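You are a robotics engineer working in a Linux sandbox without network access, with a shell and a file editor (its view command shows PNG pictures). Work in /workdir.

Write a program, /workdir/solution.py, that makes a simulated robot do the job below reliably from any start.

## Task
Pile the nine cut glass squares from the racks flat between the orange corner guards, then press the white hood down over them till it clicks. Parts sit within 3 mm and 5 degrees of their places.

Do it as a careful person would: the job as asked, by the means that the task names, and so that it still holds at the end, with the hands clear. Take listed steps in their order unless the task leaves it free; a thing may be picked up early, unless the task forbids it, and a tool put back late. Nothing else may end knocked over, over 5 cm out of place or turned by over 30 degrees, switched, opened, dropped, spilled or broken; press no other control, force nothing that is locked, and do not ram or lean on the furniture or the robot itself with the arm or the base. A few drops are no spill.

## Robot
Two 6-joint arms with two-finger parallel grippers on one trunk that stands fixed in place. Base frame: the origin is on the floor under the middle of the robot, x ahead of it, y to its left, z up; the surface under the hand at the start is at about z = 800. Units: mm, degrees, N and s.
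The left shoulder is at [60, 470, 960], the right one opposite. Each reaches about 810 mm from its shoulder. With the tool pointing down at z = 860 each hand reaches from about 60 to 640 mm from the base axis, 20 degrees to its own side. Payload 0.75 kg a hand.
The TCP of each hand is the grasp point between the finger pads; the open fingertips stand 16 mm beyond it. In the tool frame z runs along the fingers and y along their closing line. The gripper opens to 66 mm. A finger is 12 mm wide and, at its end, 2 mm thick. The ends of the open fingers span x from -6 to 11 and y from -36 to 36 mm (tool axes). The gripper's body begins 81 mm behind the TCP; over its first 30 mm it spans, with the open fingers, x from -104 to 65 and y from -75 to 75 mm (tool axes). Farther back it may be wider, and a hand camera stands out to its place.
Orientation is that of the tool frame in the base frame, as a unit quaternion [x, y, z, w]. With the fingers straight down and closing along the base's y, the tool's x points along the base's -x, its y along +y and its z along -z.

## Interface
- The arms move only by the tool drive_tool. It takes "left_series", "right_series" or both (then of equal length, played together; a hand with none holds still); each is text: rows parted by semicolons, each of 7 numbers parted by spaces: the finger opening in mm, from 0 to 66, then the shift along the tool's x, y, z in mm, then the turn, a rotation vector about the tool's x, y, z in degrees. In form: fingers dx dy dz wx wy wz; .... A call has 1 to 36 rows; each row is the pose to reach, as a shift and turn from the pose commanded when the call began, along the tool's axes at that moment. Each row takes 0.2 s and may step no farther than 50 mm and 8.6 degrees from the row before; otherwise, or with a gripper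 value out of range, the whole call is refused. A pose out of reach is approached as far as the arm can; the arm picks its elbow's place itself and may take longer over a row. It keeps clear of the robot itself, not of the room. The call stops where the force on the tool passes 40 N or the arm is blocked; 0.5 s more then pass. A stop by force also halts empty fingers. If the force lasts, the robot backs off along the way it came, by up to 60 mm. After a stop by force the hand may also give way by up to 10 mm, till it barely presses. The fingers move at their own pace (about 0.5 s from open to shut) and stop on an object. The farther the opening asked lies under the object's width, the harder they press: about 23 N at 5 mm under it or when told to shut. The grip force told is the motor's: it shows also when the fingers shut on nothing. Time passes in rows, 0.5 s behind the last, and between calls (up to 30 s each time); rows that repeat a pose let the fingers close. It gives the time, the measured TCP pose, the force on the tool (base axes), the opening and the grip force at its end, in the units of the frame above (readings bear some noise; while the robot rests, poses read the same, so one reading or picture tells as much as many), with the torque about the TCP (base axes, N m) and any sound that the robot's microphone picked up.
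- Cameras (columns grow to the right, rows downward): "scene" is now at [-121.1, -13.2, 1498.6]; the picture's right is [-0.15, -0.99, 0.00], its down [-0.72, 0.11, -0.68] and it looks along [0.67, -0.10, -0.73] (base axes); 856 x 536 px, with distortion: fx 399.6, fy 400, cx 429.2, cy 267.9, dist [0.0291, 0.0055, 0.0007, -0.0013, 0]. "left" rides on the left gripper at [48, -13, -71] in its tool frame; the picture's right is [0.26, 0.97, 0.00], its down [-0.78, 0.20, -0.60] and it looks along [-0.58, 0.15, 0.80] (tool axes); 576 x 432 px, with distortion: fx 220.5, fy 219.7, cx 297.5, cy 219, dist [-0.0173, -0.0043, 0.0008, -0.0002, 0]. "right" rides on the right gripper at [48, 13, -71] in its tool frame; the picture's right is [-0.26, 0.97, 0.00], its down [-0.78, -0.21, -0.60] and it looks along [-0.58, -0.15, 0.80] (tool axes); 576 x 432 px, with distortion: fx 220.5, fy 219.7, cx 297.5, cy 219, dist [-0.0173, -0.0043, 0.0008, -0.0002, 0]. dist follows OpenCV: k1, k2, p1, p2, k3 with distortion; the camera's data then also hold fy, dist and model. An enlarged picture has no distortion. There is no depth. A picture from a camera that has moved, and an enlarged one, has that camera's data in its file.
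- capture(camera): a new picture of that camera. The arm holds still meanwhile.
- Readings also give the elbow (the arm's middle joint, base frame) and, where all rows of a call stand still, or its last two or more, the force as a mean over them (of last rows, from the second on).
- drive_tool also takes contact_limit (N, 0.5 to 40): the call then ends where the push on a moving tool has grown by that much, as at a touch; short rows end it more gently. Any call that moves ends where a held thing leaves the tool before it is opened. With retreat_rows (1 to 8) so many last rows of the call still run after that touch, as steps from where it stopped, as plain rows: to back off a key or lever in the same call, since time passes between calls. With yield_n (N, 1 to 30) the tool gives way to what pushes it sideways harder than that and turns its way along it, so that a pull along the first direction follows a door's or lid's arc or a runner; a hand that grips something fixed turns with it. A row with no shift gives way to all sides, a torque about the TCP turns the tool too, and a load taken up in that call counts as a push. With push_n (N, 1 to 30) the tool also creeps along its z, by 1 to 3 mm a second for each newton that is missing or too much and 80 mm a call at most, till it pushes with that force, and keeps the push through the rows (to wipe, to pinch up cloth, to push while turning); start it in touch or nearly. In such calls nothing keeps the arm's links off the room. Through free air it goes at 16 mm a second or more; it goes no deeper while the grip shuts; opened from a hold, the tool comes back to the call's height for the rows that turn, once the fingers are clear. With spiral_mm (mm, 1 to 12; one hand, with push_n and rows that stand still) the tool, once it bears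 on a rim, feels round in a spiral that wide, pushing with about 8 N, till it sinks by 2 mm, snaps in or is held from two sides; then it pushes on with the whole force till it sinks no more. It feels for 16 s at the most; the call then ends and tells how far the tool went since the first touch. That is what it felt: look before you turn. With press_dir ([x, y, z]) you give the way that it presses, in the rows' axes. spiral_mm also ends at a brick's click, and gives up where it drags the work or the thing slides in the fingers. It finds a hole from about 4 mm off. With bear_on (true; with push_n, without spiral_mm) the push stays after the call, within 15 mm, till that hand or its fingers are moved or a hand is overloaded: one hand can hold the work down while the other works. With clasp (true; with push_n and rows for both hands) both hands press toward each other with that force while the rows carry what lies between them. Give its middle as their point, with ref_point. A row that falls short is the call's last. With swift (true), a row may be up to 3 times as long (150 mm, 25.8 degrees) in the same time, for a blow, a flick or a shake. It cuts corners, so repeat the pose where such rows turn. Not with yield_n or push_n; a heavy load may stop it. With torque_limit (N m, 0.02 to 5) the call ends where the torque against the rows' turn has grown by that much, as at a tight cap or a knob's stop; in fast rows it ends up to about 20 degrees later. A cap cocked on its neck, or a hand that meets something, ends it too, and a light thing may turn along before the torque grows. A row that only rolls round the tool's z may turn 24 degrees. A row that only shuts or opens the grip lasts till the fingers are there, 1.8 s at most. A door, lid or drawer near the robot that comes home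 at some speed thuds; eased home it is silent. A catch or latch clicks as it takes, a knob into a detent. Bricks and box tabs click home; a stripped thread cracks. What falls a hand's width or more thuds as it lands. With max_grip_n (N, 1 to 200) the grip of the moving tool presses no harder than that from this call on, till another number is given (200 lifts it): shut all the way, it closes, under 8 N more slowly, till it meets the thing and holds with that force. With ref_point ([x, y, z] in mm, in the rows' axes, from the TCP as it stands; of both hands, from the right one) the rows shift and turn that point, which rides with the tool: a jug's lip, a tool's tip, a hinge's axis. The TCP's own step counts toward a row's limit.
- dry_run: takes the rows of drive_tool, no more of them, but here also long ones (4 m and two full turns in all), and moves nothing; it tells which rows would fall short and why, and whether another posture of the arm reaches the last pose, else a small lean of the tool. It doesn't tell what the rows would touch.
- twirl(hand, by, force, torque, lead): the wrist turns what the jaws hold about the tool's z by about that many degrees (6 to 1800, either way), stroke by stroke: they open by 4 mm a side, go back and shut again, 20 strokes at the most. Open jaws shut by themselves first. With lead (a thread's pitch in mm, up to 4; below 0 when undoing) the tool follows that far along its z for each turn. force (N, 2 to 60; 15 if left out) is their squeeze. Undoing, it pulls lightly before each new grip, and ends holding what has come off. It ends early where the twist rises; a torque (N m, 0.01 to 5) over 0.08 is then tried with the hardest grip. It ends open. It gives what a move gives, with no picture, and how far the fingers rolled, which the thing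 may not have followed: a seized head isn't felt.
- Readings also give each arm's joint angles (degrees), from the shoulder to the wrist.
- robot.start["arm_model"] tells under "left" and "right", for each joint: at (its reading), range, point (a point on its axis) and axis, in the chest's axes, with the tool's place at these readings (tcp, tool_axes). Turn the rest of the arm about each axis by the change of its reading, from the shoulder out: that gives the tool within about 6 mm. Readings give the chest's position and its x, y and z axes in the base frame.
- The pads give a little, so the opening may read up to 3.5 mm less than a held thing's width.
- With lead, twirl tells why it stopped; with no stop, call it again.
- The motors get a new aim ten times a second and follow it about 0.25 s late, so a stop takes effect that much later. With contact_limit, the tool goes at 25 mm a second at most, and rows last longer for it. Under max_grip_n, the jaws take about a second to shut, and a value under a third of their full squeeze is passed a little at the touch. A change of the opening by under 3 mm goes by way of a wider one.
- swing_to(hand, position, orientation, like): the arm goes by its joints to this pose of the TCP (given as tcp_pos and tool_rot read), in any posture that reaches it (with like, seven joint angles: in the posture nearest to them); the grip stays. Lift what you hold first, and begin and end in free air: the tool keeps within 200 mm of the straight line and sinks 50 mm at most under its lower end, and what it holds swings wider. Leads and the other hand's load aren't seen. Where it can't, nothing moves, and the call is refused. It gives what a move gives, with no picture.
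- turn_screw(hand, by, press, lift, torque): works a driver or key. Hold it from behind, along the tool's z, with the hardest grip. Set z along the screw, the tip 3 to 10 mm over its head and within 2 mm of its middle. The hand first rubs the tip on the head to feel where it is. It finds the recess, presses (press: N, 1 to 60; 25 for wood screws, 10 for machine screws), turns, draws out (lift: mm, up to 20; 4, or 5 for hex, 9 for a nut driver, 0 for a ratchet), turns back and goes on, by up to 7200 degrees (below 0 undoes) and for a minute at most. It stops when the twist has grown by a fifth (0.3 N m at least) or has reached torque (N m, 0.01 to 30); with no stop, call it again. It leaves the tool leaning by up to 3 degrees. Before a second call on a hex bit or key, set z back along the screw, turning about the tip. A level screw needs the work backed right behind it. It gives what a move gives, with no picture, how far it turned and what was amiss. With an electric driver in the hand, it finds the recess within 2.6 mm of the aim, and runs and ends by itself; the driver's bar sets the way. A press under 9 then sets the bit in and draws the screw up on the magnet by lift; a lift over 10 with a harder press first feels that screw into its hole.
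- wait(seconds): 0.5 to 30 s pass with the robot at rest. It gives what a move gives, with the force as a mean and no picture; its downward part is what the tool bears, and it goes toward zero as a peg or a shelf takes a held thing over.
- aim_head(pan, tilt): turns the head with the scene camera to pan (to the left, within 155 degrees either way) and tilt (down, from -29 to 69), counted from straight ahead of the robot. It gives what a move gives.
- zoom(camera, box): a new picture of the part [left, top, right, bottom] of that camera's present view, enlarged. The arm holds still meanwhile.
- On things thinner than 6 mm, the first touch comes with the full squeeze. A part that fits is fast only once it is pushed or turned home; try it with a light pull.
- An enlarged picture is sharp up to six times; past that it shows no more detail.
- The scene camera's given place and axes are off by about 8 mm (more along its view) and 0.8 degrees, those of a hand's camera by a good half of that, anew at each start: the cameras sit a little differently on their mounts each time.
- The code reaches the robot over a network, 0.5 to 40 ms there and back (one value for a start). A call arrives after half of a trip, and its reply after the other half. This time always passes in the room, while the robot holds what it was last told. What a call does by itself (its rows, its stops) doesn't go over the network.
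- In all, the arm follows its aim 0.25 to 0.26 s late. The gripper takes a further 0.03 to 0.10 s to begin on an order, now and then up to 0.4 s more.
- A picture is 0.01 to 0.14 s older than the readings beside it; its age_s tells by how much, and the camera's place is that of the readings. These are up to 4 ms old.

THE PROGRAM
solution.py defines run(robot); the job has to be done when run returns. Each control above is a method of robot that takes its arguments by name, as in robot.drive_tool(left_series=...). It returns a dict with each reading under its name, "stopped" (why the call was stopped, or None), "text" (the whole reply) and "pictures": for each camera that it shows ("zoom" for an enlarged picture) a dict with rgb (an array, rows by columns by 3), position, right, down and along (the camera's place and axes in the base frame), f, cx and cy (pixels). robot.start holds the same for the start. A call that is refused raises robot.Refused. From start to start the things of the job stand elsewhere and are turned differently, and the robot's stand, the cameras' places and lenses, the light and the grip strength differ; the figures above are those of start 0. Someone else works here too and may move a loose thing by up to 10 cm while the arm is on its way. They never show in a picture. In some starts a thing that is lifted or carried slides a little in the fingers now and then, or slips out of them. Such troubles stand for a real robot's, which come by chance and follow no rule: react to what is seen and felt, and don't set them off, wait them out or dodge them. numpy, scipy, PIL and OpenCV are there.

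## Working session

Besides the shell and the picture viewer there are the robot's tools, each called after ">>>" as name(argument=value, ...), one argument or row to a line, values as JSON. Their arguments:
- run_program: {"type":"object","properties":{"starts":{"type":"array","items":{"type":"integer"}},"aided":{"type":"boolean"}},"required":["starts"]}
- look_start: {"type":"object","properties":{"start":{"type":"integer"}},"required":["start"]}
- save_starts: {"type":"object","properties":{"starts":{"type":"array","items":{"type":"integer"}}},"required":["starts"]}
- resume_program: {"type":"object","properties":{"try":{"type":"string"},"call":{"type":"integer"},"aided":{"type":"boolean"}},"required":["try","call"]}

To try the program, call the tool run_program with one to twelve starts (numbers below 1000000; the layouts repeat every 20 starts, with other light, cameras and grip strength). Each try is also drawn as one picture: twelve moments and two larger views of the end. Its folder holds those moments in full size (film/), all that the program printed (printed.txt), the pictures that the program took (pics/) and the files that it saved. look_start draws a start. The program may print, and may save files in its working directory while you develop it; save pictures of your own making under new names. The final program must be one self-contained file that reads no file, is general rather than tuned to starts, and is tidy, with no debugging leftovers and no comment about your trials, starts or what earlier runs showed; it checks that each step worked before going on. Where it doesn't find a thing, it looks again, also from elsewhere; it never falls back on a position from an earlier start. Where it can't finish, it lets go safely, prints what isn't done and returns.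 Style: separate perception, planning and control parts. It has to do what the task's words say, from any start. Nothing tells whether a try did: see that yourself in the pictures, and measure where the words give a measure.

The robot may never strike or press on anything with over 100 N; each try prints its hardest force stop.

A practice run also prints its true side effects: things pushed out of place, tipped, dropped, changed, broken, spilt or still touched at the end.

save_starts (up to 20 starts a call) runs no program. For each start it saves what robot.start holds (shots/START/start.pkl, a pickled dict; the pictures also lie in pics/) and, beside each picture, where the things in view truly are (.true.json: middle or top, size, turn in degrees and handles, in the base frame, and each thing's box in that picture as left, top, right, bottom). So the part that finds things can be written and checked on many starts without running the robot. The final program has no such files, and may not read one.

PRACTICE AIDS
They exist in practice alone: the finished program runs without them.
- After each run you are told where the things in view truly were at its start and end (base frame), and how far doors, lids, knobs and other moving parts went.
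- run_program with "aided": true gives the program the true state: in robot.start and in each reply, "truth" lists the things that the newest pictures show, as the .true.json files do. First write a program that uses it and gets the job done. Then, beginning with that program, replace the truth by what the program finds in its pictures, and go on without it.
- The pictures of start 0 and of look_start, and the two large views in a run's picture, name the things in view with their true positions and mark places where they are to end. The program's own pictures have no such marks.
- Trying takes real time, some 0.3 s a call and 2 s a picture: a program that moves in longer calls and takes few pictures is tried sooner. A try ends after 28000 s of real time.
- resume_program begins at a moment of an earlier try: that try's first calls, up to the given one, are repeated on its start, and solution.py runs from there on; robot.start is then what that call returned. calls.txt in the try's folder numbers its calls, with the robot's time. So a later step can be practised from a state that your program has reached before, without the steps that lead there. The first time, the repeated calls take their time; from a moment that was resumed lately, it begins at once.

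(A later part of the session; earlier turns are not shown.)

```bash
cd /workdir && cat src/d_control.py | sed -n 420,680p
```

```text
        holding = lambda height, gap: lay.holding(aside @ room.base, load.held, height, gap)
        for _ in range(5):
            self.bring(lambda: holding(lay.ENTRY, lay.GAP), LOWER_CORNERS, 1.4)
            above = holding(lay.ENTRY + 4, lay.GAP)
            if self.lower_pane(holding, floor):
                return aside @ room.base
            self.check_load(arm.camera.capture(), knocked=True)
            low, high = sorted(apply(arm.pose @ load.held, LOWER_CORNERS), key=lambda corner: corner[2])
            aside = shift(*3.5 * unit(low - high)[:2]) @ aside
            arm.through([above], arm.SLOW, False)
            self.check_load(arm.camera.capture(), knocked=True)
        raise Trouble("the pane does not go down between the guards")

    def lower_pane(self, holding, floor):
        """Tell whether the pane gets past the guards' tops and stands on the pile.

        One that is caught holds the tool up, or levers the jaws apart.
        """
        arm, load, pried = self.arm, self.arm.load, self.arm.opening + 1.5
        stages = int(np.ceil((GUARD_TOP - 6 - floor) / 12))
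        for height in np.linspace(max(GUARD_TOP - 12, floor + 2), floor + 5, stages):
            if arm.sink(holding(height, self.lay.GAP - 1)) > 5 or arm.opening > pried:
                return False
        for _ in range(2):
            arm.through([holding(floor + 3, 2), holding(floor, 1.5)], arm.SLOW, False)
            self.check_load(arm.camera.capture(), knocked=arm.opening > pried)
            corners = apply(load.held, LOWER_CORNERS)
            if apply(inverse(self.room.base) @ arm.pose, corners)[:, 2].max() > GUARD_TOP - 5:
                break
            if arm.miss(holding(floor, 1.5), corners) < 4:
                return True
        return False

    def ease_down(self, way, speed):
        """Take the lower finger down this way with the pane's edge on it, and draw it out."""
        arm, floor = self.arm, pile_top(self.room.piled - 1)
        arm.through(way, speed, False)
        high = arm.pose[2, 3] - way[-1][2, 3]
        if high > 1.5:
            arm.through([shift(z=-min(high, 4) / 2) @ way[-1]], arm.SLOW, False)
        *out, up = self.lay.leaving(self.room.base, self.released, floor)
        arm.through(out, arm.SLOW / 2, False)
        arm.through([up], arm.FAST)

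    def reseat_pane(self):
        """Ease the last pane off the near guards, where the finger may have left it."""
        arm = self.arm
        above, behind, *way = self.lay.reseating(self.room.base, self.released, pile_top(self.room.piled - 1))
        self.travel(above)
        self.look_at_base()
        arm.through([behind], arm.GENTLE)
        arm.settle(behind, [(0, 0, FINGER_TIP)], 1.0)
        self.ease_down(way, arm.SLOW / 2)
        self.park()

    def check_pile(self):
        room = self.room
        if room.piled and not self.pile_is_flat(room.piled):
            self.park()
            if self.released is not None and self.setbacks < 3 and not self.pile_is_flat(room.piled):
                self.reseat_pane()
            if not self.pile_is_flat(room.piled):
                raise Trouble("the last pane does not lie flat")
        if room.piled > self.flat:
            self.flat, self.setbacks = room.piled, 0
        if self.scene.sight(self.overview(outline(room.hood, HOOD_HALF + 15, KNOB_TOP)), "hood", hood_model()).contrary:
            raise Trouble("the hood is not where it was")
        return self.take_pane if room.slots else self.take_hood

    # ---- The hood ------------------------------------------------------------

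    def clasp_knob(self, hood):
        arm, cover = self.arm, self.cover
        if arm.settle(cover.tool(hood), [(x, 0, 0) for x in both(20)], 1.5) > 4:
            raise Trouble("the fingers do not get round the knob")
        arm.grip(0)
        if not 2 * KNOB_RADIUS - 8 < arm.opening < 2 * KNOB_RADIUS + 3:
            raise Trouble("the fingers shut on no knob")
        arm.load = Load(hood_body(), cover.held, np.array([hood @ shift(z=up) for up in (0, 20, cover.ABOVE)]))

    def take_hood(self):
        room = self.room
        plans = [(plan, hand) for hand, arm in self.arms.items() if (plan := plan_hood(room, arm.kinematics))]
        if not plans:
            raise Trouble("no arm can bring the hood to the base")
        (_, cover), hand = min(plans)
        self.employ(hand)
        arm, self.cover = self.arm, cover
        self.travel(cover.setting(room.base)[0])
        self.look_at_base()
        self.travel(cover.viewing(room.hood))
        self.look("hood", hood_model())
        arm.settle(cover.tool(room.hood, 15, 25), [(x, 0, 0) for x in both(20)], 3)
        self.look("hood", hood_model())
        self.clasp_knob(room.hood)
        room.hood_is = "carried"
        arm.through(arm.load.lift[1:], arm.GENTLE)
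        return self.set_hood

    def lower_hood(self, height):
        """Aim the hood's rim at this height over the base; return the height that it got to."""
        arm = self.arm
        arm.through([self.cover.holding(self.room.base, arm.load.held, height)], arm.SLOW, False)
        return (inverse(self.room.base) @ arm.pose @ arm.load.held)[2, 3]

    def set_hood(self):
        arm, room, cover = self.arm, self.room, self.cover
        self.check_load(arm.camera.capture())
        self.travel(cover.holding(room.base, arm.load.held, cover.ABOVE))
        if self.scene.sight(self.base_overview(), "base", base_model(room.piled)).contrary:
            raise Trouble("the base is not where it was")
        arm.heard = ""
        for way in cover.ways_aside(room.base):
            holding = lambda height: cover.holding(shift(*way) @ room.base, arm.load.held, height)
            self.bring(lambda: holding(cover.ENTRY), hood_body().corners, 1.3)
            if arm.sink(holding(GUARD_TOP - 18)) < 7:
                break
            arm.through([holding(cover.ENTRY + 4)], arm.SLOW, False)
        else:
            raise Trouble("the hood is held up on the guards")
        arm.load.held = inverse(arm.pose) @ shift(*-way) @ arm.pose @ arm.load.held
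        if all(self.lower_hood(PLINTH_TOP + height) > PLINTH_TOP + 21 for height in (14, 2)):
            raise Trouble("the hood does not go over the guards")
        room.hood_is = "on"
        return self.press_hood

    def press_hood(self):
        arm, room = self.arm, self.room
        if not arm.load:
            seat = room.hood @ turn("z", self.cover.side)
            self.travel(self.cover.viewing(seat))
            arm.through([self.cover.tool(seat, 15, 25)], arm.GENTLE)
            self.clasp_knob(seat)
        for depth in (2, 10, 18, 30):
            rim = self.lower_hood(PLINTH_TOP - depth)
            self.clicked = "snap" in arm.heard and rim < PLINTH_TOP + 6
            if self.clicked or rim > PLINTH_TOP + 10 and depth > 2:
                break
        arm.through([arm.pose], arm.SLOW, False)
        self.let_go(WIDE_OPEN)
        return self.check_hood

    def check_hood(self):
        self.park()
        if not self.clicked:
            raise Trouble("the hood has not clicked")
        if not self.hood_sits():
            raise Trouble("the hood does not show on the base")
        self.finished = True

    # ---- Setbacks ------------------------------------------------------------

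    def back_out(self):
        """Bring the arm clear of the work, with its load unless that is lost or is the hood on the base."""
        arm, room = self.arm, self.room
        if arm.load and (arm.opening < 1.5 or room.hood_is == "on"):
            arm.load = None
        if not arm.load and arm.asked_opening == 0:
            self.let_go(WIDE_OPEN if self.cover else Pick.OPENING)
        self.rise()
        if not arm.load:
            arm.grip(WIDE_OPEN)
        self.park()

    def put_back(self):
        """Set the load down: the hood where it was taken, or a pane in a free slot."""
        arm, room, load = self.arm, self.room, self.arm.load
        if room.hood_is == "carried":
            self.travel(load.lift[-1])
            arm.through(load.lift[-2::-1], arm.GENTLE, False)
            self.let_go(WIDE_OPEN)
        else:
            self.rack_pane()
        self.back_out()

    def rack_pane(self):
        arm, room, load = self.arm, self.room, self.arm.load
        pick = plan_return(room, arm.kinematics, load.held, arm.joints)
        if pick is None:
            raise Trouble("the pane cannot be put back as it is held")
        load.way = pick.way(room.board)
        self.travel(load.lift[-1])
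        for lower in (load.lift[2], load.lift[1]):
            picture = arm.camera.capture()
            self.check_load(picture)
            if room.slots:
                arm.camera.sight(self.unobstructed(picture), "board", rack_model(room.slots))
            arm.through([lower], arm.GENTLE)
        for way in np.outer((0, 1.5, -1.5, 3, -3, 4.5, -4.5), room.board[:3, 0]):
            inside, above = shift(*way) @ pick.way(room.board)[:2] @ inverse(load.held)
            arm.settle(above, apply(load.held, LOWER_CORNERS), 0.8)
            if arm.sink(shift(z=6) @ inside) < 6:
                arm.sink(inside)
                room.restock(pick.slot)
                return self.let_go(pick.OPENING)
            arm.through([above], arm.SLOW, False)
        raise Trouble("the pane does not go into its slot")

    def recover(self):
        """Back out of a step that did not work, look round anew, and return the step to go on with."""
        arm, room = self.arm, self.room
        if not self.ready:
            return self.get_ready
        self.back_out()
        if arm.load:
            self.check_load(arm.camera.capture(), knocked=True)
            if self.setbacks % 2 == 0:
                self.put_back()
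        if self.cover and not arm.load:
            self.scene.aim(*self.HEAD_VIEWS[self.setbacks % len(self.HEAD_VIEWS)])
            room.hood_is = "on" if self.clicked or self.hood_sits() else "aside"
        if room.hood_is == "on":
            self.clicked |= "snap" in arm.heard
            return self.check_hood if self.clicked else self.press_hood
        self.belief.loosen((arm.hand, "joints"), spread([0.3] * 6))
        self.survey()
        if arm.load:
            return self.set_hood if room.hood_is == "carried" else self.lay_pane
        self.take_stock()
        return self.check_pile

    def give_up(self):
        """Put down what is held, get clear, and tell what is left to do."""
        try:
            if self.ready:
                self.back_out()
            if self.arm.load:
                self.put_back()
        except self.failures as trouble:
            state = "still holds its load, for want of a safe place" if self.arm.load else "may not be clear"
            print(f"The {self.arm.hand} hand {state}: {trouble}.")
        left = PANE_COUNT - self.flat
        piling = f"piling {left} of the {PANE_COUNT} panes, and " if left else ""
        print(f"Not done: {piling}pressing the hood home.")

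    def do(self):
        while self.step and self.setbacks <= self.MOST_SETBACKS:
            try:
                self.step = self.step()
            except self.failures as trouble:
                print(f"Setback: {trouble}.")
                self.room.failed.append(self.cover or self.lay or self.pick)
                self.step, self.setbacks = self.recover, self.setbacks + 1
        if self.finished:
            print("Done: the panes lie flat between the guards and the hood has clicked home.")
        else:
            self.give_up()


def run(robot):
    Job(robot).do()
```

```bash
cd /workdir && cat src/b_perception.py
```

```text
# =============================================================================
# Perception
# =============================================================================

# How the inside of an edge differs from its outside.
ORANGE, GREEN, PALE, ANY = range(4)

Part = namedtuple("Part", "solid cue creases keep", defaults=(False, None))
Model = namedtuple("Model", "parts opaque pivot may_lean", defaults=((), None, False))
Edges = namedtuple("Edges", "point along outward cue part")


class Fit(namedtuple("Fit", "pose step doubt found sought")):
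    """A model's pose in the camera's frame; found and sought count the edge points of each part."""

    @property
    def support(self):
        return self.found.sum() / max(self.sought.sum(), 1)

    @property
    def clear(self):
        """Whether the picture shows the thing beyond doubt."""
        return self.found.sum() >= 0.54 * self.sought.sum() + 10

    @property
    def contrary(self):
        """Whether the thing's place is in view and the thing is not there."""
        return self.support < 0.35 and self.sought.sum() >= 20


def tones(rgb):
    """Layers of redness, lightness and orange; the last makes up for glare, which bleaches orange."""
    red, green, blue = cv2.split(cv2.GaussianBlur(rgb, (0, 0), 0.6))
    ramp = lambda value, low, high: np.clip((value - low) / (high - low), 0, 1)
    glare = ramp(red, 230, 250) * ramp(green, 130, 230) * ramp(red - blue, 30, 70)
    return np.dstack([(red - green) / (red + green + 16),
                      0.4 * np.log(cv2.GaussianBlur(rgb.min(axis=2), (0, 0), 0.6) + 25),
                      1.5 * (red - green) / (np.maximum(red - blue, 0) + 200) + 0.3 * glare])


class Picture:
    """A camera's picture with its lens, and a mask of what is in the way."""

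    def __init__(self, shot):
        self.rgb = np.asarray(shot["rgb"], np.float32)
        self.size = np.array(self.rgb.shape[1::-1])
        self.focal = np.array([shot["f"], shot.get("fy", shot["f"])], float)
        self.centre = np.array([shot["cx"], shot["cy"]], float)
        self.dist = np.array(shot.get("dist", np.zeros(5)), float)
        axes = np.column_stack([shot["right"], shot["down"], shot["along"]])
        self.pose = pose(Rotation.from_matrix(axes).as_matrix(), shot["position"])
        self.clear = np.ones(self.rgb.shape[:2], np.uint8)
        self.tone = tones(self.rgb)
        self._slopes = {}

    def project(self, points):
        """Pixels of points given in the camera's frame."""
        depth = np.maximum(points[..., 2], 5.0)
        x, y = points[..., 0] / depth, points[..., 1] / depth
        if self.dist.any():
            k1, k2, p1, p2, k3 = self.dist
            r2 = np.minimum(x * x + y * y, 4.0)
            radial = 1 + r2 * (k1 + r2 * (k2 + r2 * k3))
            x, y = (x * radial + 2 * p1 * x * y + p2 * (r2 + 2 * x * x),
                    y * radial + p1 * (r2 + 2 * y * y) + 2 * p2 * x * y)
        return np.stack([x, y], axis=-1) * self.focal + self.centre

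    def cover(self, solids, placed, margin=3):
        """Mask out these bodies; placed is their pose in the camera's frame."""
        for solid in solids:
            ends = apply(placed, solid.corners[solid.edges[:, :2]])
            points = np.linspace(ends[:, 0], ends[:, 1], 8).reshape(-1, 3)
            points = points[points[:, 2] > 6]
            if len(points) > 2:
                outline = cv2.convexHull(np.clip(self.project(points), -2e4, 2e4).astype(np.int32))
                cv2.fillConvexPoly(self.clear, outline, 0)
                cv2.polylines(self.clear, [outline], True, 0, 2 * margin)
        self._slopes.clear()

    def lookup(self, layer, pixels):
        """A layer's values at these pixels, and zero outside the picture."""
        x, y = np.rint(pixels[..., 0]).astype(int), np.rint(pixels[..., 1]).astype(int)
        inside = (x > 1) & (x < self.size[0] - 2) & (y > 1) & (y < self.size[1] - 2)
        values = layer[np.where(inside, y, 0), np.where(inside, x, 0)]
        return values * (inside if values.ndim == inside.ndim else inside[..., None])

    def slopes(self, blur):
        """The steps in each tone along x and y, at this blur."""
        if blur not in self._slopes:
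            tone = cv2.GaussianBlur(self.tone, (0, 0), blur)
            steps = np.dstack([np.gradient(tone, axis=1), np.gradient(tone, axis=0)])
            self._slopes[blur] = steps * (2.5 * blur * self.clear[..., None]).astype(np.float32)
        return self._slopes[blur]


def edge_strength(steps, cue):
    """How well outward steps in the tones agree with each edge's cue."""
    red, light, orange = np.moveaxis(steps, -1, 0)
    return np.select([cue == ORANGE, cue == GREEN, cue == PALE], [-orange, red, -red], np.hypot(red, light))


def model_edges(model, picture, placed, spacing):
    """Points on the model's edges that show when it has this pose in the camera's frame."""
    eye = inverse(placed)[:3, 3]
    pixel = lambda points: np.linalg.norm(points - eye, axis=-1) / picture.focal[0]
    found = []
    for index, part in enumerate(model.parts):
        ends = part.solid.seen_edges(eye, part.creases)
        seen = picture.project(apply(placed, ends))
        length = np.minimum(np.linalg.norm(seen[:, 1] - seen[:, 0], axis=1), 900)
        count = np.where(length > 3.5, np.maximum((length - 3) // spacing, 1), 0).astype(int)
        which = np.repeat(np.arange(len(ends)), count)
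        share = (np.arange(count.sum()) - np.repeat(np.cumsum(count) - count, count) + 1) / (count[which] + 1)
        a, b = ends[which, 0], ends[which, 1]
        weight = share * pixel(a) / (share * pixel(a) + (1 - share) * pixel(b))
        point = a + (b - a) * weight[:, None]
        outward = unit(np.cross(b - a, point - eye))
        outward *= np.sign(np.sum(outward * (point - part.solid.corners.mean(axis=0)), axis=1))[:, None]
        keep = np.ones(len(point), bool) if part.keep is None else part.keep(point)
        found.append([v[keep] for v in (point, unit(b - a), outward, np.full(len(point), part.cue),
                                        np.full(len(point), index))])
    edges = Edges(*map(np.concatenate, zip(*found)))
    beside = edges.point + edges.outward * (2.0 * pixel(edges.point))[:, None]
    keep = np.ones(len(beside), bool)
    for part in model.parts:
        if part.cue in (ORANGE, GREEN):
            keep &= ~((edges.cue == part.cue) & part.solid.meets(eye, beside, 9.0))
    for solid in model.opaque:
        keep &= ~solid.meets(eye, edges.point, 0.999)
    return Edges(*(values[keep] for values in edges))


def edge_pixels(edges, picture, placed):
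    """Where the edges lie in the picture, and their outward normals there."""
    at, ahead, out = (picture.project(apply(placed, edges.point + 0.1 * way))
                      for way in (0, edges.along, edges.outward))
    normal = unit(ahead - at)[:, ::-1] * (1, -1)
    return at, normal * np.sign(np.sum(normal * (out - at), axis=1))[:, None]


def measure_edges(picture, at, normal, cue, reach):
    """For each edge point, the way along its normal to the likeliest edge, and that edge's strength."""
    way = np.arange(-reach - 1.5, reach + 1.6, 0.5)
    profile = 0
    for aside in (-1, 0, 1):
        grid = (at + aside * normal[:, ::-1] * (1, -1))[:, None] + normal[:, None] * way[:, None]
        profile = profile + cv2.remap(picture.tone, grid.astype(np.float32), None, cv2.INTER_LINEAR,
                                      borderMode=cv2.BORDER_REPLICATE) / 3
    strength = edge_strength(profile[:, 4:] - profile[:, :-4], cue[:, None])
    before, middle, after, way = strength[:, :-2], strength[:, 1:-1], strength[:, 2:], way[3:-3]
    peaks = np.where((middle >= before) & (middle > after), np.maximum(middle, 0), 0)
    best = np.argmax(np.sqrt(peaks) / (1 + (way / reach) ** 2), axis=1)
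    before, middle, after, peak = (v[np.arange(len(at)), best] for v in (before, middle, after, peaks))
    nudge = np.clip(0.5 * (before - after) / np.minimum(before - 2 * middle + after, -1e-6), -0.5, 0.5)
    return way[best] + 0.5 * nudge, peak


class Search:
    """Finds a model in a picture, near the pose in the camera's frame at which it is expected.

    The model is moved by a step of six numbers about its middle; doubt is the covariance of that step.
    """

    FAINT, PIXEL_NOISE, MODEL_ERROR = 0.025, 2.0, 0.7

    def __init__(self, picture, model, expected, doubt):
        self.picture, self.model = picture, model
        self.outer, self.inner = expected @ middle_of(model), inverse(middle_of(model))
        self.doubt, self.prior = doubt, np.linalg.inv(doubt)

    def placed(self, step):
        return self.outer @ from_step(step) @ self.inner

    def surprise(self, steps):
        return np.sum(steps @ self.prior * steps, axis=-1)

    def sample(self):
        """A few of the model's edge points, and their normals in the picture."""
        edges = model_edges(self.model, self.picture, self.placed(np.zeros(6)), 4)
        at, normal = edge_pixels(edges, self.picture, self.placed(np.zeros(6)))
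        near = np.flatnonzero(np.all((at > -60) & (at < self.picture.size + 60), axis=1))
        chosen = near[np.linspace(0, len(near) - 1, min(len(near), 140)).astype(int)]
        return Edges(*(values[chosen] for values in edges)), normal[chosen]

    def rate(self, steps, edges, normal, blur):
        """The mean edge strength under the model for many steps at once."""
        turns = Rotation.from_rotvec(steps[:, 3:], degrees=True).as_matrix()
        points = apply(self.inner, edges.point) @ turns.transpose(0, 2, 1) + steps[:, None, :3]
        slopes = self.picture.lookup(self.picture.slopes(blur), self.picture.project(apply(self.outer, points)))
        outward = slopes[..., :3] * normal[:, :1] + slopes[..., 3:] * normal[:, 1:]
        strength = np.maximum(edge_strength(outward, edges.cue), 0)
        return np.mean(strength / (strength + 0.12), axis=1) * (1 - 0.003 * self.surprise(steps))

    def candidates(self, count):
        """Likely steps, by a random search from coarse to fine."""
        edges, normal = self.sample()
        if len(normal) < 8:
            return []
        random = np.random.default_rng(0)
        draw = lambda *shape: random.normal(size=(*shape, 6)) @ np.linalg.cholesky(self.doubt).T
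        steps = 1.3 * draw(1500 * count)
        steps = steps[np.argsort(-self.rate(steps, edges, normal, 4.0))[:4 * count]]
        for blur, scale in ((4.0, 0.4), (2.5, 0.25), (2.5, 0.15), (1.5, 0.08)):
            trials = steps[:, None] + scale * draw(len(steps), 80)
            trials[:, 0] = steps
            rating = self.rate(trials.reshape(-1, 6), edges, normal, blur).reshape(len(steps), -1)
            steps = trials[np.arange(len(steps)), rating.argmax(axis=1)]
        return steps[np.argsort(-rating.max(axis=1))[:count]]

    def refine(self, step, reaches=(8, 6, 4, 3, 3)):
        """Robust least squares on the edges near the model's."""
        picture, parts = self.picture, len(self.model.parts)
        for reach in reaches:
            edges = model_edges(self.model, picture, self.placed(step), 4)
            at, normal = edge_pixels(edges, picture, self.placed(step))
            shown = picture.lookup(picture.clear, at) > 0
            if shown.sum() < 8:
                return Fit(self.placed(step), step, self.doubt, np.zeros(parts, int), np.zeros(parts, int))
            edges, at, normal = Edges(*(values[shown] for values in edges)), at[shown], normal[shown]
            offset, strength = measure_edges(picture, at, normal, edges.cue, reach)
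            moves = np.column_stack([
                np.sum((picture.project(apply(self.placed(step + 0.01 * axis), edges.point)) - at) * normal, axis=1)
                for axis in np.eye(6)]) / 0.01
            trust = np.where(strength > self.FAINT, strength / (strength + 0.06), 0) / self.PIXEL_NOISE ** 2
            change = np.zeros(6)
            depth = apply(self.placed(step), edges.point)[:, 2].mean()
            near = np.clip(self.MODEL_ERROR * picture.focal[0] / depth, 1.2, 2.0)
            for scale in np.linspace(reach, max(reach / 4, near), 6):
                weight = trust / (1 + ((offset - moves @ change) / scale) ** 2) ** 2
                normal_matrix = moves.T @ (moves * weight[:, None]) + self.prior
                change = np.linalg.solve(normal_matrix, moves.T @ (weight * offset) - self.prior @ step)
            step = step + change
        agree = (trust > 0) & (np.abs(offset - moves @ change) < near)
        return Fit(self.placed(step), step, np.linalg.inv(normal_matrix),
                   np.bincount(edges.part[agree], minlength=parts), np.bincount(edges.part, minlength=parts))

    def best(self, tries):
        fits = [self.refine(step) for step in [np.zeros(6), *(self.candidates(tries) if tries else [])]]
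        return max(fits, key=lambda fit: fit.found.sum() * fit.support - self.surprise(fit.step))


def middle_of(model):
    """The point about which a model is turned: its pivot if it has one."""
    middles = [part.solid.corners.mean(axis=0) for part in model.parts]
    return shift(*(np.mean(middles, axis=0) if model.pivot is None else model.pivot))


def tries_for(doubt):
    """The wider the doubt about a place, the more guesses are followed up."""
    return int(np.clip(np.sqrt(np.trace(doubt[:3, :3])) / 3, 1, 8))


def spread(*deviations):
    """The covariance of independent errors."""
    return np.diag(np.square(np.hstack(deviations), dtype=float))


def adrift(far, angle, may_lean=False):
    """The doubt about a thing that may have shifted and turned on the board, and perhaps leans over its edge."""
    return spread(far, far, [3.0 if may_lean else 0.01] * 3, angle)


# ---- Models of the things ----------------------------------------------------

def guard_legs():
    section = [(GUARD_INNER, GUARD_FOOT), (GUARD_OUTER, GUARD_FOOT), (GUARD_OUTER, GUARD_TOP),
               (GUARD_OUTER - 0.8, GUARD_TOP), (GUARD_INNER, GUARD_TOP - 6.5)]
    return [Solid(apply(turn("z", angle), [(x, side * y, z) for x, z in section for y in (GUARD_END, x)]))
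            for angle in (0, 90, 180, 270) for side in (1, -1)]


def pile_top(count):
    return PAD_TOP + PANE_THICK * count


def base_model(count):
    """The guards, with so many panes between them."""
    pile = box(both(GUARD_INNER - 0.7), both(GUARD_INNER - 0.7), (0, pile_top(count)))
    return Model([Part(leg, ORANGE) for leg in guard_legs()], [pile])


def pile_model(count, eye):
    """The top of so many panes in the base's frame: its far edges, and the near ones above the green edge faces."""
    half = PANE_SIDE / 2
    face = lambda sunk: box(both(half), both(half), pile_top(count) - sunk + np.array(both(0.01)))
    facing = lambda p: np.sum(np.trunc(p / (half - 0.01))[:, :2] * unit(eye - p)[:, :2], axis=1)
    return Model([Part(face(ARRIS / 2), GREEN, False, lambda p: facing(p) < -0.1),
                  Part(face(2 * ARRIS), PALE, False, lambda p: facing(p) > 0.3)], guard_legs())


def finger_wedge(side, opening):
    return Solid([(x, side * (opening / 2 + y), z) for z, xs, ys in FINGER_WEDGE for x in xs for y in ys])


def finger_bodies(side, opening):
    """One whole finger with its slide, as convex pieces in the tool's frame."""
    return [Solid([(x, side * (opening / 2 + y), z) for z, xs, ys in sections for x in xs for y in ys])
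            for sections in (FINGER_WEDGE, FINGER_ROOT)]


def finger_model(opening):
    return Model([Part(finger_wedge(side, opening), ANY, True, lambda p: p[:, 2] > -24) for side in (-1, 1)])


def pane_body():
    half = np.array([PANE_SIDE, PANE_THICK, PANE_SIDE]) / 2
    return Solid([sign * (half - ARRIS * (1 - face)) + (0, 0, PANE_SIDE / 2)
                  for sign in itertools.product((-1, 1), repeat=3) for face in np.eye(3)])


def pane_strip(placed):
    """A pane's green upper edge face."""
    return box(both(PANE_SIDE / 2 - ARRIS / 2), both(PANE_THICK / 2 - ARRIS), (-0.01, 0)).moved(placed)


def pane_in_slot(slot):
    return shift(*slot, PANE_TOP) @ turn("y", 90) @ FLAT


def pane_model(held, opening, showing=PANE_SIDE):
    """A pane that lies at about this pose between the fingers, and shows so far down from its upper edge."""
    fingers = [body.moved(inverse(held)) for side in (-1, 1) for body in finger_bodies(side, opening)]
    at_ends = lambda p: np.abs(p[:, 0]) > PANE_SIDE / 2 - ARRIS - 0.01
    in_view = lambda p: (at_ends(p) | (p[:, 2] > 1)) & (p[:, 2] < showing + 0.1)
    parts = [Part(pane_strip(np.eye(4)), GREEN, False, lambda p: ~at_ends(p)), Part(pane_body(), ANY, False, in_view)]
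    return Model(parts, fingers, apply(inverse(held), (FINGER_MIDDLE, 0, FINGER_TIP / 2)))


def pane_rims(slots):
    """The upper edges and the ends of the panes in these slots, in the board's frame."""
    half, thick = PANE_SIDE / 2, both(PANE_THICK / 2)
    rims = [box((x - 0.5, x + 0.5), thick, (0, PANE_TOP - RACK_TOP)) for x in both(half)]
    rims.append(box(both(half), thick, (0, 1)))
    return [rim.moved(pane_in_slot(slot)) for slot in slots for rim in rims]


def rack_model(slots):
    """The upper edges of the panes in these slots, in the board's frame."""
    return Model([Part(pane_strip(pane_in_slot(slot)), GREEN) for slot in slots])


def hood_body():
    return box(both(HOOD_HALF), both(HOOD_HALF), (0, HOOD_TOP))


def hood_model():
    body = hood_body()
    knob = Solid([(KNOB_RADIUS * np.cos(a), KNOB_RADIUS * np.sin(a), z)
                  for a in np.arange(8) * np.pi / 4 for z in (HOOD_TOP, KNOB_TOP)])
    face = [(HOOD_HALF + d, y, z) for d in (0.01, 0.02) for y in both(HOOD_HALF - 1) for z in STRIPE]
    along = lambda p: np.abs(p[:, 2] - np.mean(STRIPE)) > 0.49 * (STRIPE[1] - STRIPE[0])
    stripes = [Part(Solid(apply(turn("z", angle), face)), ORANGE, False, along) for angle in (0, 90, 180, 270)]
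    return Model([Part(body, ANY, True, lambda p: p[:, 2] > 1), *stripes], [body, knob], may_lean=True)


# The doubts about a load's pose: in a firm grip, after a slide straight down, and after any slide.
PANE_GRIP = spread(0.7, 0.2, 0.3, 1, 0.3, 0.4), spread(1.5, 0.2, 7, 1, 0.7, 0.4), spread(14, 0.2, 8, 1, 10, 0.4)
HOOD_GRIP = spread(2, 2, 2, 2, 2, 2), spread(4, 4, 7, 2, 2, 4), spread(9, 9, 6, 9, 9, 12)
KNOCK = spread(0, 0.5, 0.4, 4, 5, 0.5)      # what a knock on one corner adds to a pane's


# ---- Keeping track -----------------------------------------------------------

class Belief:
    """A Kalman filter over named groups of numbers: the robot's errors and the places of the things."""

    def __init__(self):
        self.values, self.doubt, self.groups = np.zeros(0), np.zeros((0, 0)), {}

    def __getitem__(self, name):
        return self.values[self.groups[name]]

    def put(self, name, values, doubt):
        """Begin a group, or begin it anew."""
        if name not in self.groups:
            self.groups[name] = slice(len(self.values), len(self.values) + len(values))
            self.values, self.doubt = np.pad(self.values, (0, len(values))), np.pad(self.doubt, (0, len(values)))
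        group = self.groups[name]
        self.doubt[group, :] = self.doubt[:, group] = 0
        self.values[group], self.doubt[group, group] = values, doubt

    def loosen(self, name, doubt):
        self.doubt[self.groups[name], self.groups[name]] += doubt

    def place(self, name):
        """The pose of a thing that stands on the board."""
        return shift(z=self["level"][0]) @ from_step(self[name])

    def observe(self, picture, model, expect, slop):
        """Fit a model where expect() puts it in the camera's frame, and learn from the fit if it is clear."""
        middle = middle_of(model)
        back, slopes = inverse(expect() @ middle), []
        for nudge in 0.01 * np.eye(len(self.values)):
            self.values += nudge
            slopes.append(to_step(back @ expect() @ middle) / 0.01)
            self.values -= nudge
        slopes = np.transpose(slopes)
        doubt = slopes @ self.doubt @ slopes.T + slop
        fit = Search(picture, model, expect(), doubt).best(tries_for(doubt))
        if fit.clear:
            gain = self.doubt @ slopes.T @ np.linalg.inv(doubt)
            self.values += gain @ fit.step
            self.doubt -= gain @ (doubt - fit.doubt) @ gain.T
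        return fit


class Camera:
    """Takes pictures, and finds things in them."""

    SLOP = spread(0.5, 0.5, 0.7, 0.25, 0.25, 0.2)

    def __init__(self, robot, belief, name, mount_doubt):
        self.robot, self.belief, self.name = robot, belief, name
        self.whole = Picture(robot.start["pictures"][name])
        belief.put((name, "mount"), np.zeros(6), mount_doubt)

    def pose(self, picture):
        """Where the camera truly was."""
        return picture.pose @ from_step(self.belief[self.name, "mount"])

    def capture(self):
        self.whole = Picture(self.robot.capture(camera=self.name)["pictures"][self.name])
        return self.whole

    def zoom(self, points, pad=0.08):
        """An enlarged picture of these points; the camera must stand as for the last capture."""
        size = self.whole.size
        pixels = np.clip(self.whole.project(apply(inverse(self.pose(self.whole)), points)), 0, size)
        low, high = pixels.min(axis=0), pixels.max(axis=0)
        part = size * np.clip(np.max((high - low) / size) * (1 + 2 * pad), 1 / 6, 1)
        corner = np.clip((low + high - part) / 2, 0, size - part)
        window = [int(round(value)) for value in (*corner, *(corner + part))]
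        return Picture(self.robot.zoom(camera=self.name, box=window)["pictures"]["zoom"])

    def sight(self, picture, name, model):
        """Find a thing near its believed place, and update the belief."""
        expect = lambda: inverse(self.pose(picture)) @ self.belief.place(name)
        return self.belief.observe(picture, model, expect, self.SLOP)

    def find(self, picture, model, expected, doubt, tries=3):
        """The fit of a model near a pose, with its pose in the robot's frame."""
        fit = Search(picture, model, inverse(self.pose(picture)) @ expected, doubt).best(tries)
        return fit._replace(pose=self.pose(picture) @ fit.pose)


class SceneCamera(Camera):
    def __init__(self, robot, belief):
        super().__init__(robot, belief, "scene", spread(7, 7, 12, 0.8, 0.8, 0.8))

    def aim(self, pan, tilt):
        self.robot.aim_head(pan=pan, tilt=tilt)
        self.capture()

    def hide(self, picture, *groups):
        """Mask bodies; each group is some bodies and their pose in the robot's frame."""
        for solids, placed in groups:
            picture.cover(solids, inverse(self.pose(picture)) @ placed, 6)
        return picture

    def scan(self, picture, name, model, centre, xs, ys, yaws):
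        """Seek a thing at any of these offsets and turns from a pose; tell whether it was found."""
        steps = np.array([(x, y, 0) for x in xs for y in ys], float)
        guesses = []
        for yaw in yaws:
            search = Search(picture, model, inverse(self.pose(picture)) @ centre @ turn("z", yaw), 1e12 * np.eye(6))
            rating = search.rate(np.pad(apply(turn("z", -yaw), steps), ((0, 0), (0, 3))), *search.sample(), 4.0)
            guesses += [(rating[k], *steps[k, :2], yaw) for k in np.argsort(-rating)[:20]]
        taken, fits, doubt = [], [], adrift(8, 3, model.may_lean) + spread(0, 0, 8, 1, 1, 0)
        for _, x, y, yaw in sorted(guesses, reverse=True):
            if len(taken) < 8 and all(np.hypot(x - a, y - b) > 20 or abs(yaw - c) > 3 for a, b, c in taken):
                taken.append((x, y, yaw))
                fits.append(self.find(picture, model, centre @ shift(x, y) @ turn("z", yaw), doubt, 1))
        best = max(fits, key=lambda fit: fit.found.sum() * fit.support)
        return best.clear and self.adopt(picture, name, model, best).clear

    def adopt(self, picture, name, model, fit):
        """Believe a thing on the board's level, in the line of sight of this fit."""
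        middle = middle_of(model)[:3, 3]
        eye, seen = self.pose(picture)[:3, 3], apply(fit.pose, middle)
        seen = eye + (seen - eye) * (self.belief["level"][0] + middle[2] - eye[2]) / (seen[2] - eye[2])
        spin = to_step(fit.pose)[3:] * (model.may_lean, model.may_lean, 1)
        x, y, _ = seen - apply(from_step((0, 0, 0, *spin)), middle)
        self.belief.put(name, (x, y, 0, *spin), adrift(20, 3, model.may_lean))
        return self.sight(picture, name, model)


class HandCamera(Camera):
    """A gripper's camera. Its true place on the gripper is found from how the fingers show in it."""

    def __init__(self, robot, belief, hand):
        super().__init__(robot, belief, hand, spread(4, 4, 5, 0.45, 0.45, 0.45))
        self.kinematics = Kinematics(robot.start, hand)
        self.given = inverse(tool_reading(robot.start, hand)) @ self.whole.pose
        belief.put((hand, "joints"), np.zeros(6), spread(1.5, 1.2, 1.2, 3.0, 2.5, 2.5))

    @property
    def mount(self):
        return self.given @ from_step(self.belief[self.name, "mount"])

    def tool(self, picture):
        joints = self.kinematics.solve(picture.pose @ inverse(self.given))
        return self.kinematics.tool(joints + self.belief[self.name, "joints"])

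    def pose(self, picture):
        return self.tool(picture) @ self.mount

    def calibrate(self, shots):
        """Learn the camera's place from pictures of the fingers, each with the jaws' opening. Tell whether they showed.

        One picture can be fitted in several ways; only the true place suits the others as well.
        """
        searches = [Search(picture, finger_model(opening), inverse(self.given), spread(5, 5, 5, 0.3, 0.3, 0.3))
                    for picture, opening in shots]
        grid = itertools.product(*(np.linspace(-12, 12, count) for count in (7, 7, 5)), [0], [0], [0])
        guesses = sorted((searches[0].refine(np.array(step)) for step in grid), key=lambda fit: -fit.support)
        best = max(guesses[:40], key=lambda fit: sum(search.refine(fit.step, (3, 3)).support for search in searches))
        self.belief.put((self.name, "mount"), np.r_[inverse(best.pose @ self.given)[:3, 3], 0, 0, 0],
                        spread(1.5, 1.5, 1.5, 0.45, 0.45, 0.45))
        fits = [self.belief.observe(picture, finger_model(opening), lambda: inverse(self.mount),
                                    spread(0.3, 0.3, 0.4, 0.2, 0.2, 0.2)) for picture, opening in shots]
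        return all(fit.clear for fit in fits)

    def hide(self, picture, opening, solids=()):
        """Mask the fingers, and these bodies in the tool's frame."""
        fingers = [body for side in (-1, 1) for body in finger_bodies(side, opening)]
        picture.cover(fingers + list(solids), inverse(self.mount))
        return picture

    def sight(self, picture, name, model):
        self.belief.loosen((self.name, "joints"), spread([0.04] * 6))
        return super().sight(picture, name, model)

    def find_held(self, picture, model, expected, doubt):
        """The fit of something between the fingers, with its pose in the tool's frame."""
        fit = Search(picture, model, inverse(self.mount) @ expected, doubt).best(tries_for(doubt))
        return fit._replace(pose=self.mount @ fit.pose)

    def follow_load(self, picture, model, gripped, doubts):
        """The fit of a load near the pose it was gripped in, and whether it has slid."""
        firm, *slid = (self.find_held(picture, model, gripped, doubt) for doubt in doubts)
        fit = firm
        for other, margin in zip(slid, (0.0, 0.1)):
            if other.support >= fit.support + margin and np.greater(gap(other.pose, fit.pose), (3.5, 2.5)).any():
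                fit = other
        return fit, fit is not firm


def outline(placed, half, top):
    """The corners of an upright square thing."""
    return apply(placed, box(both(half), both(half), (0, top)).corners)
```

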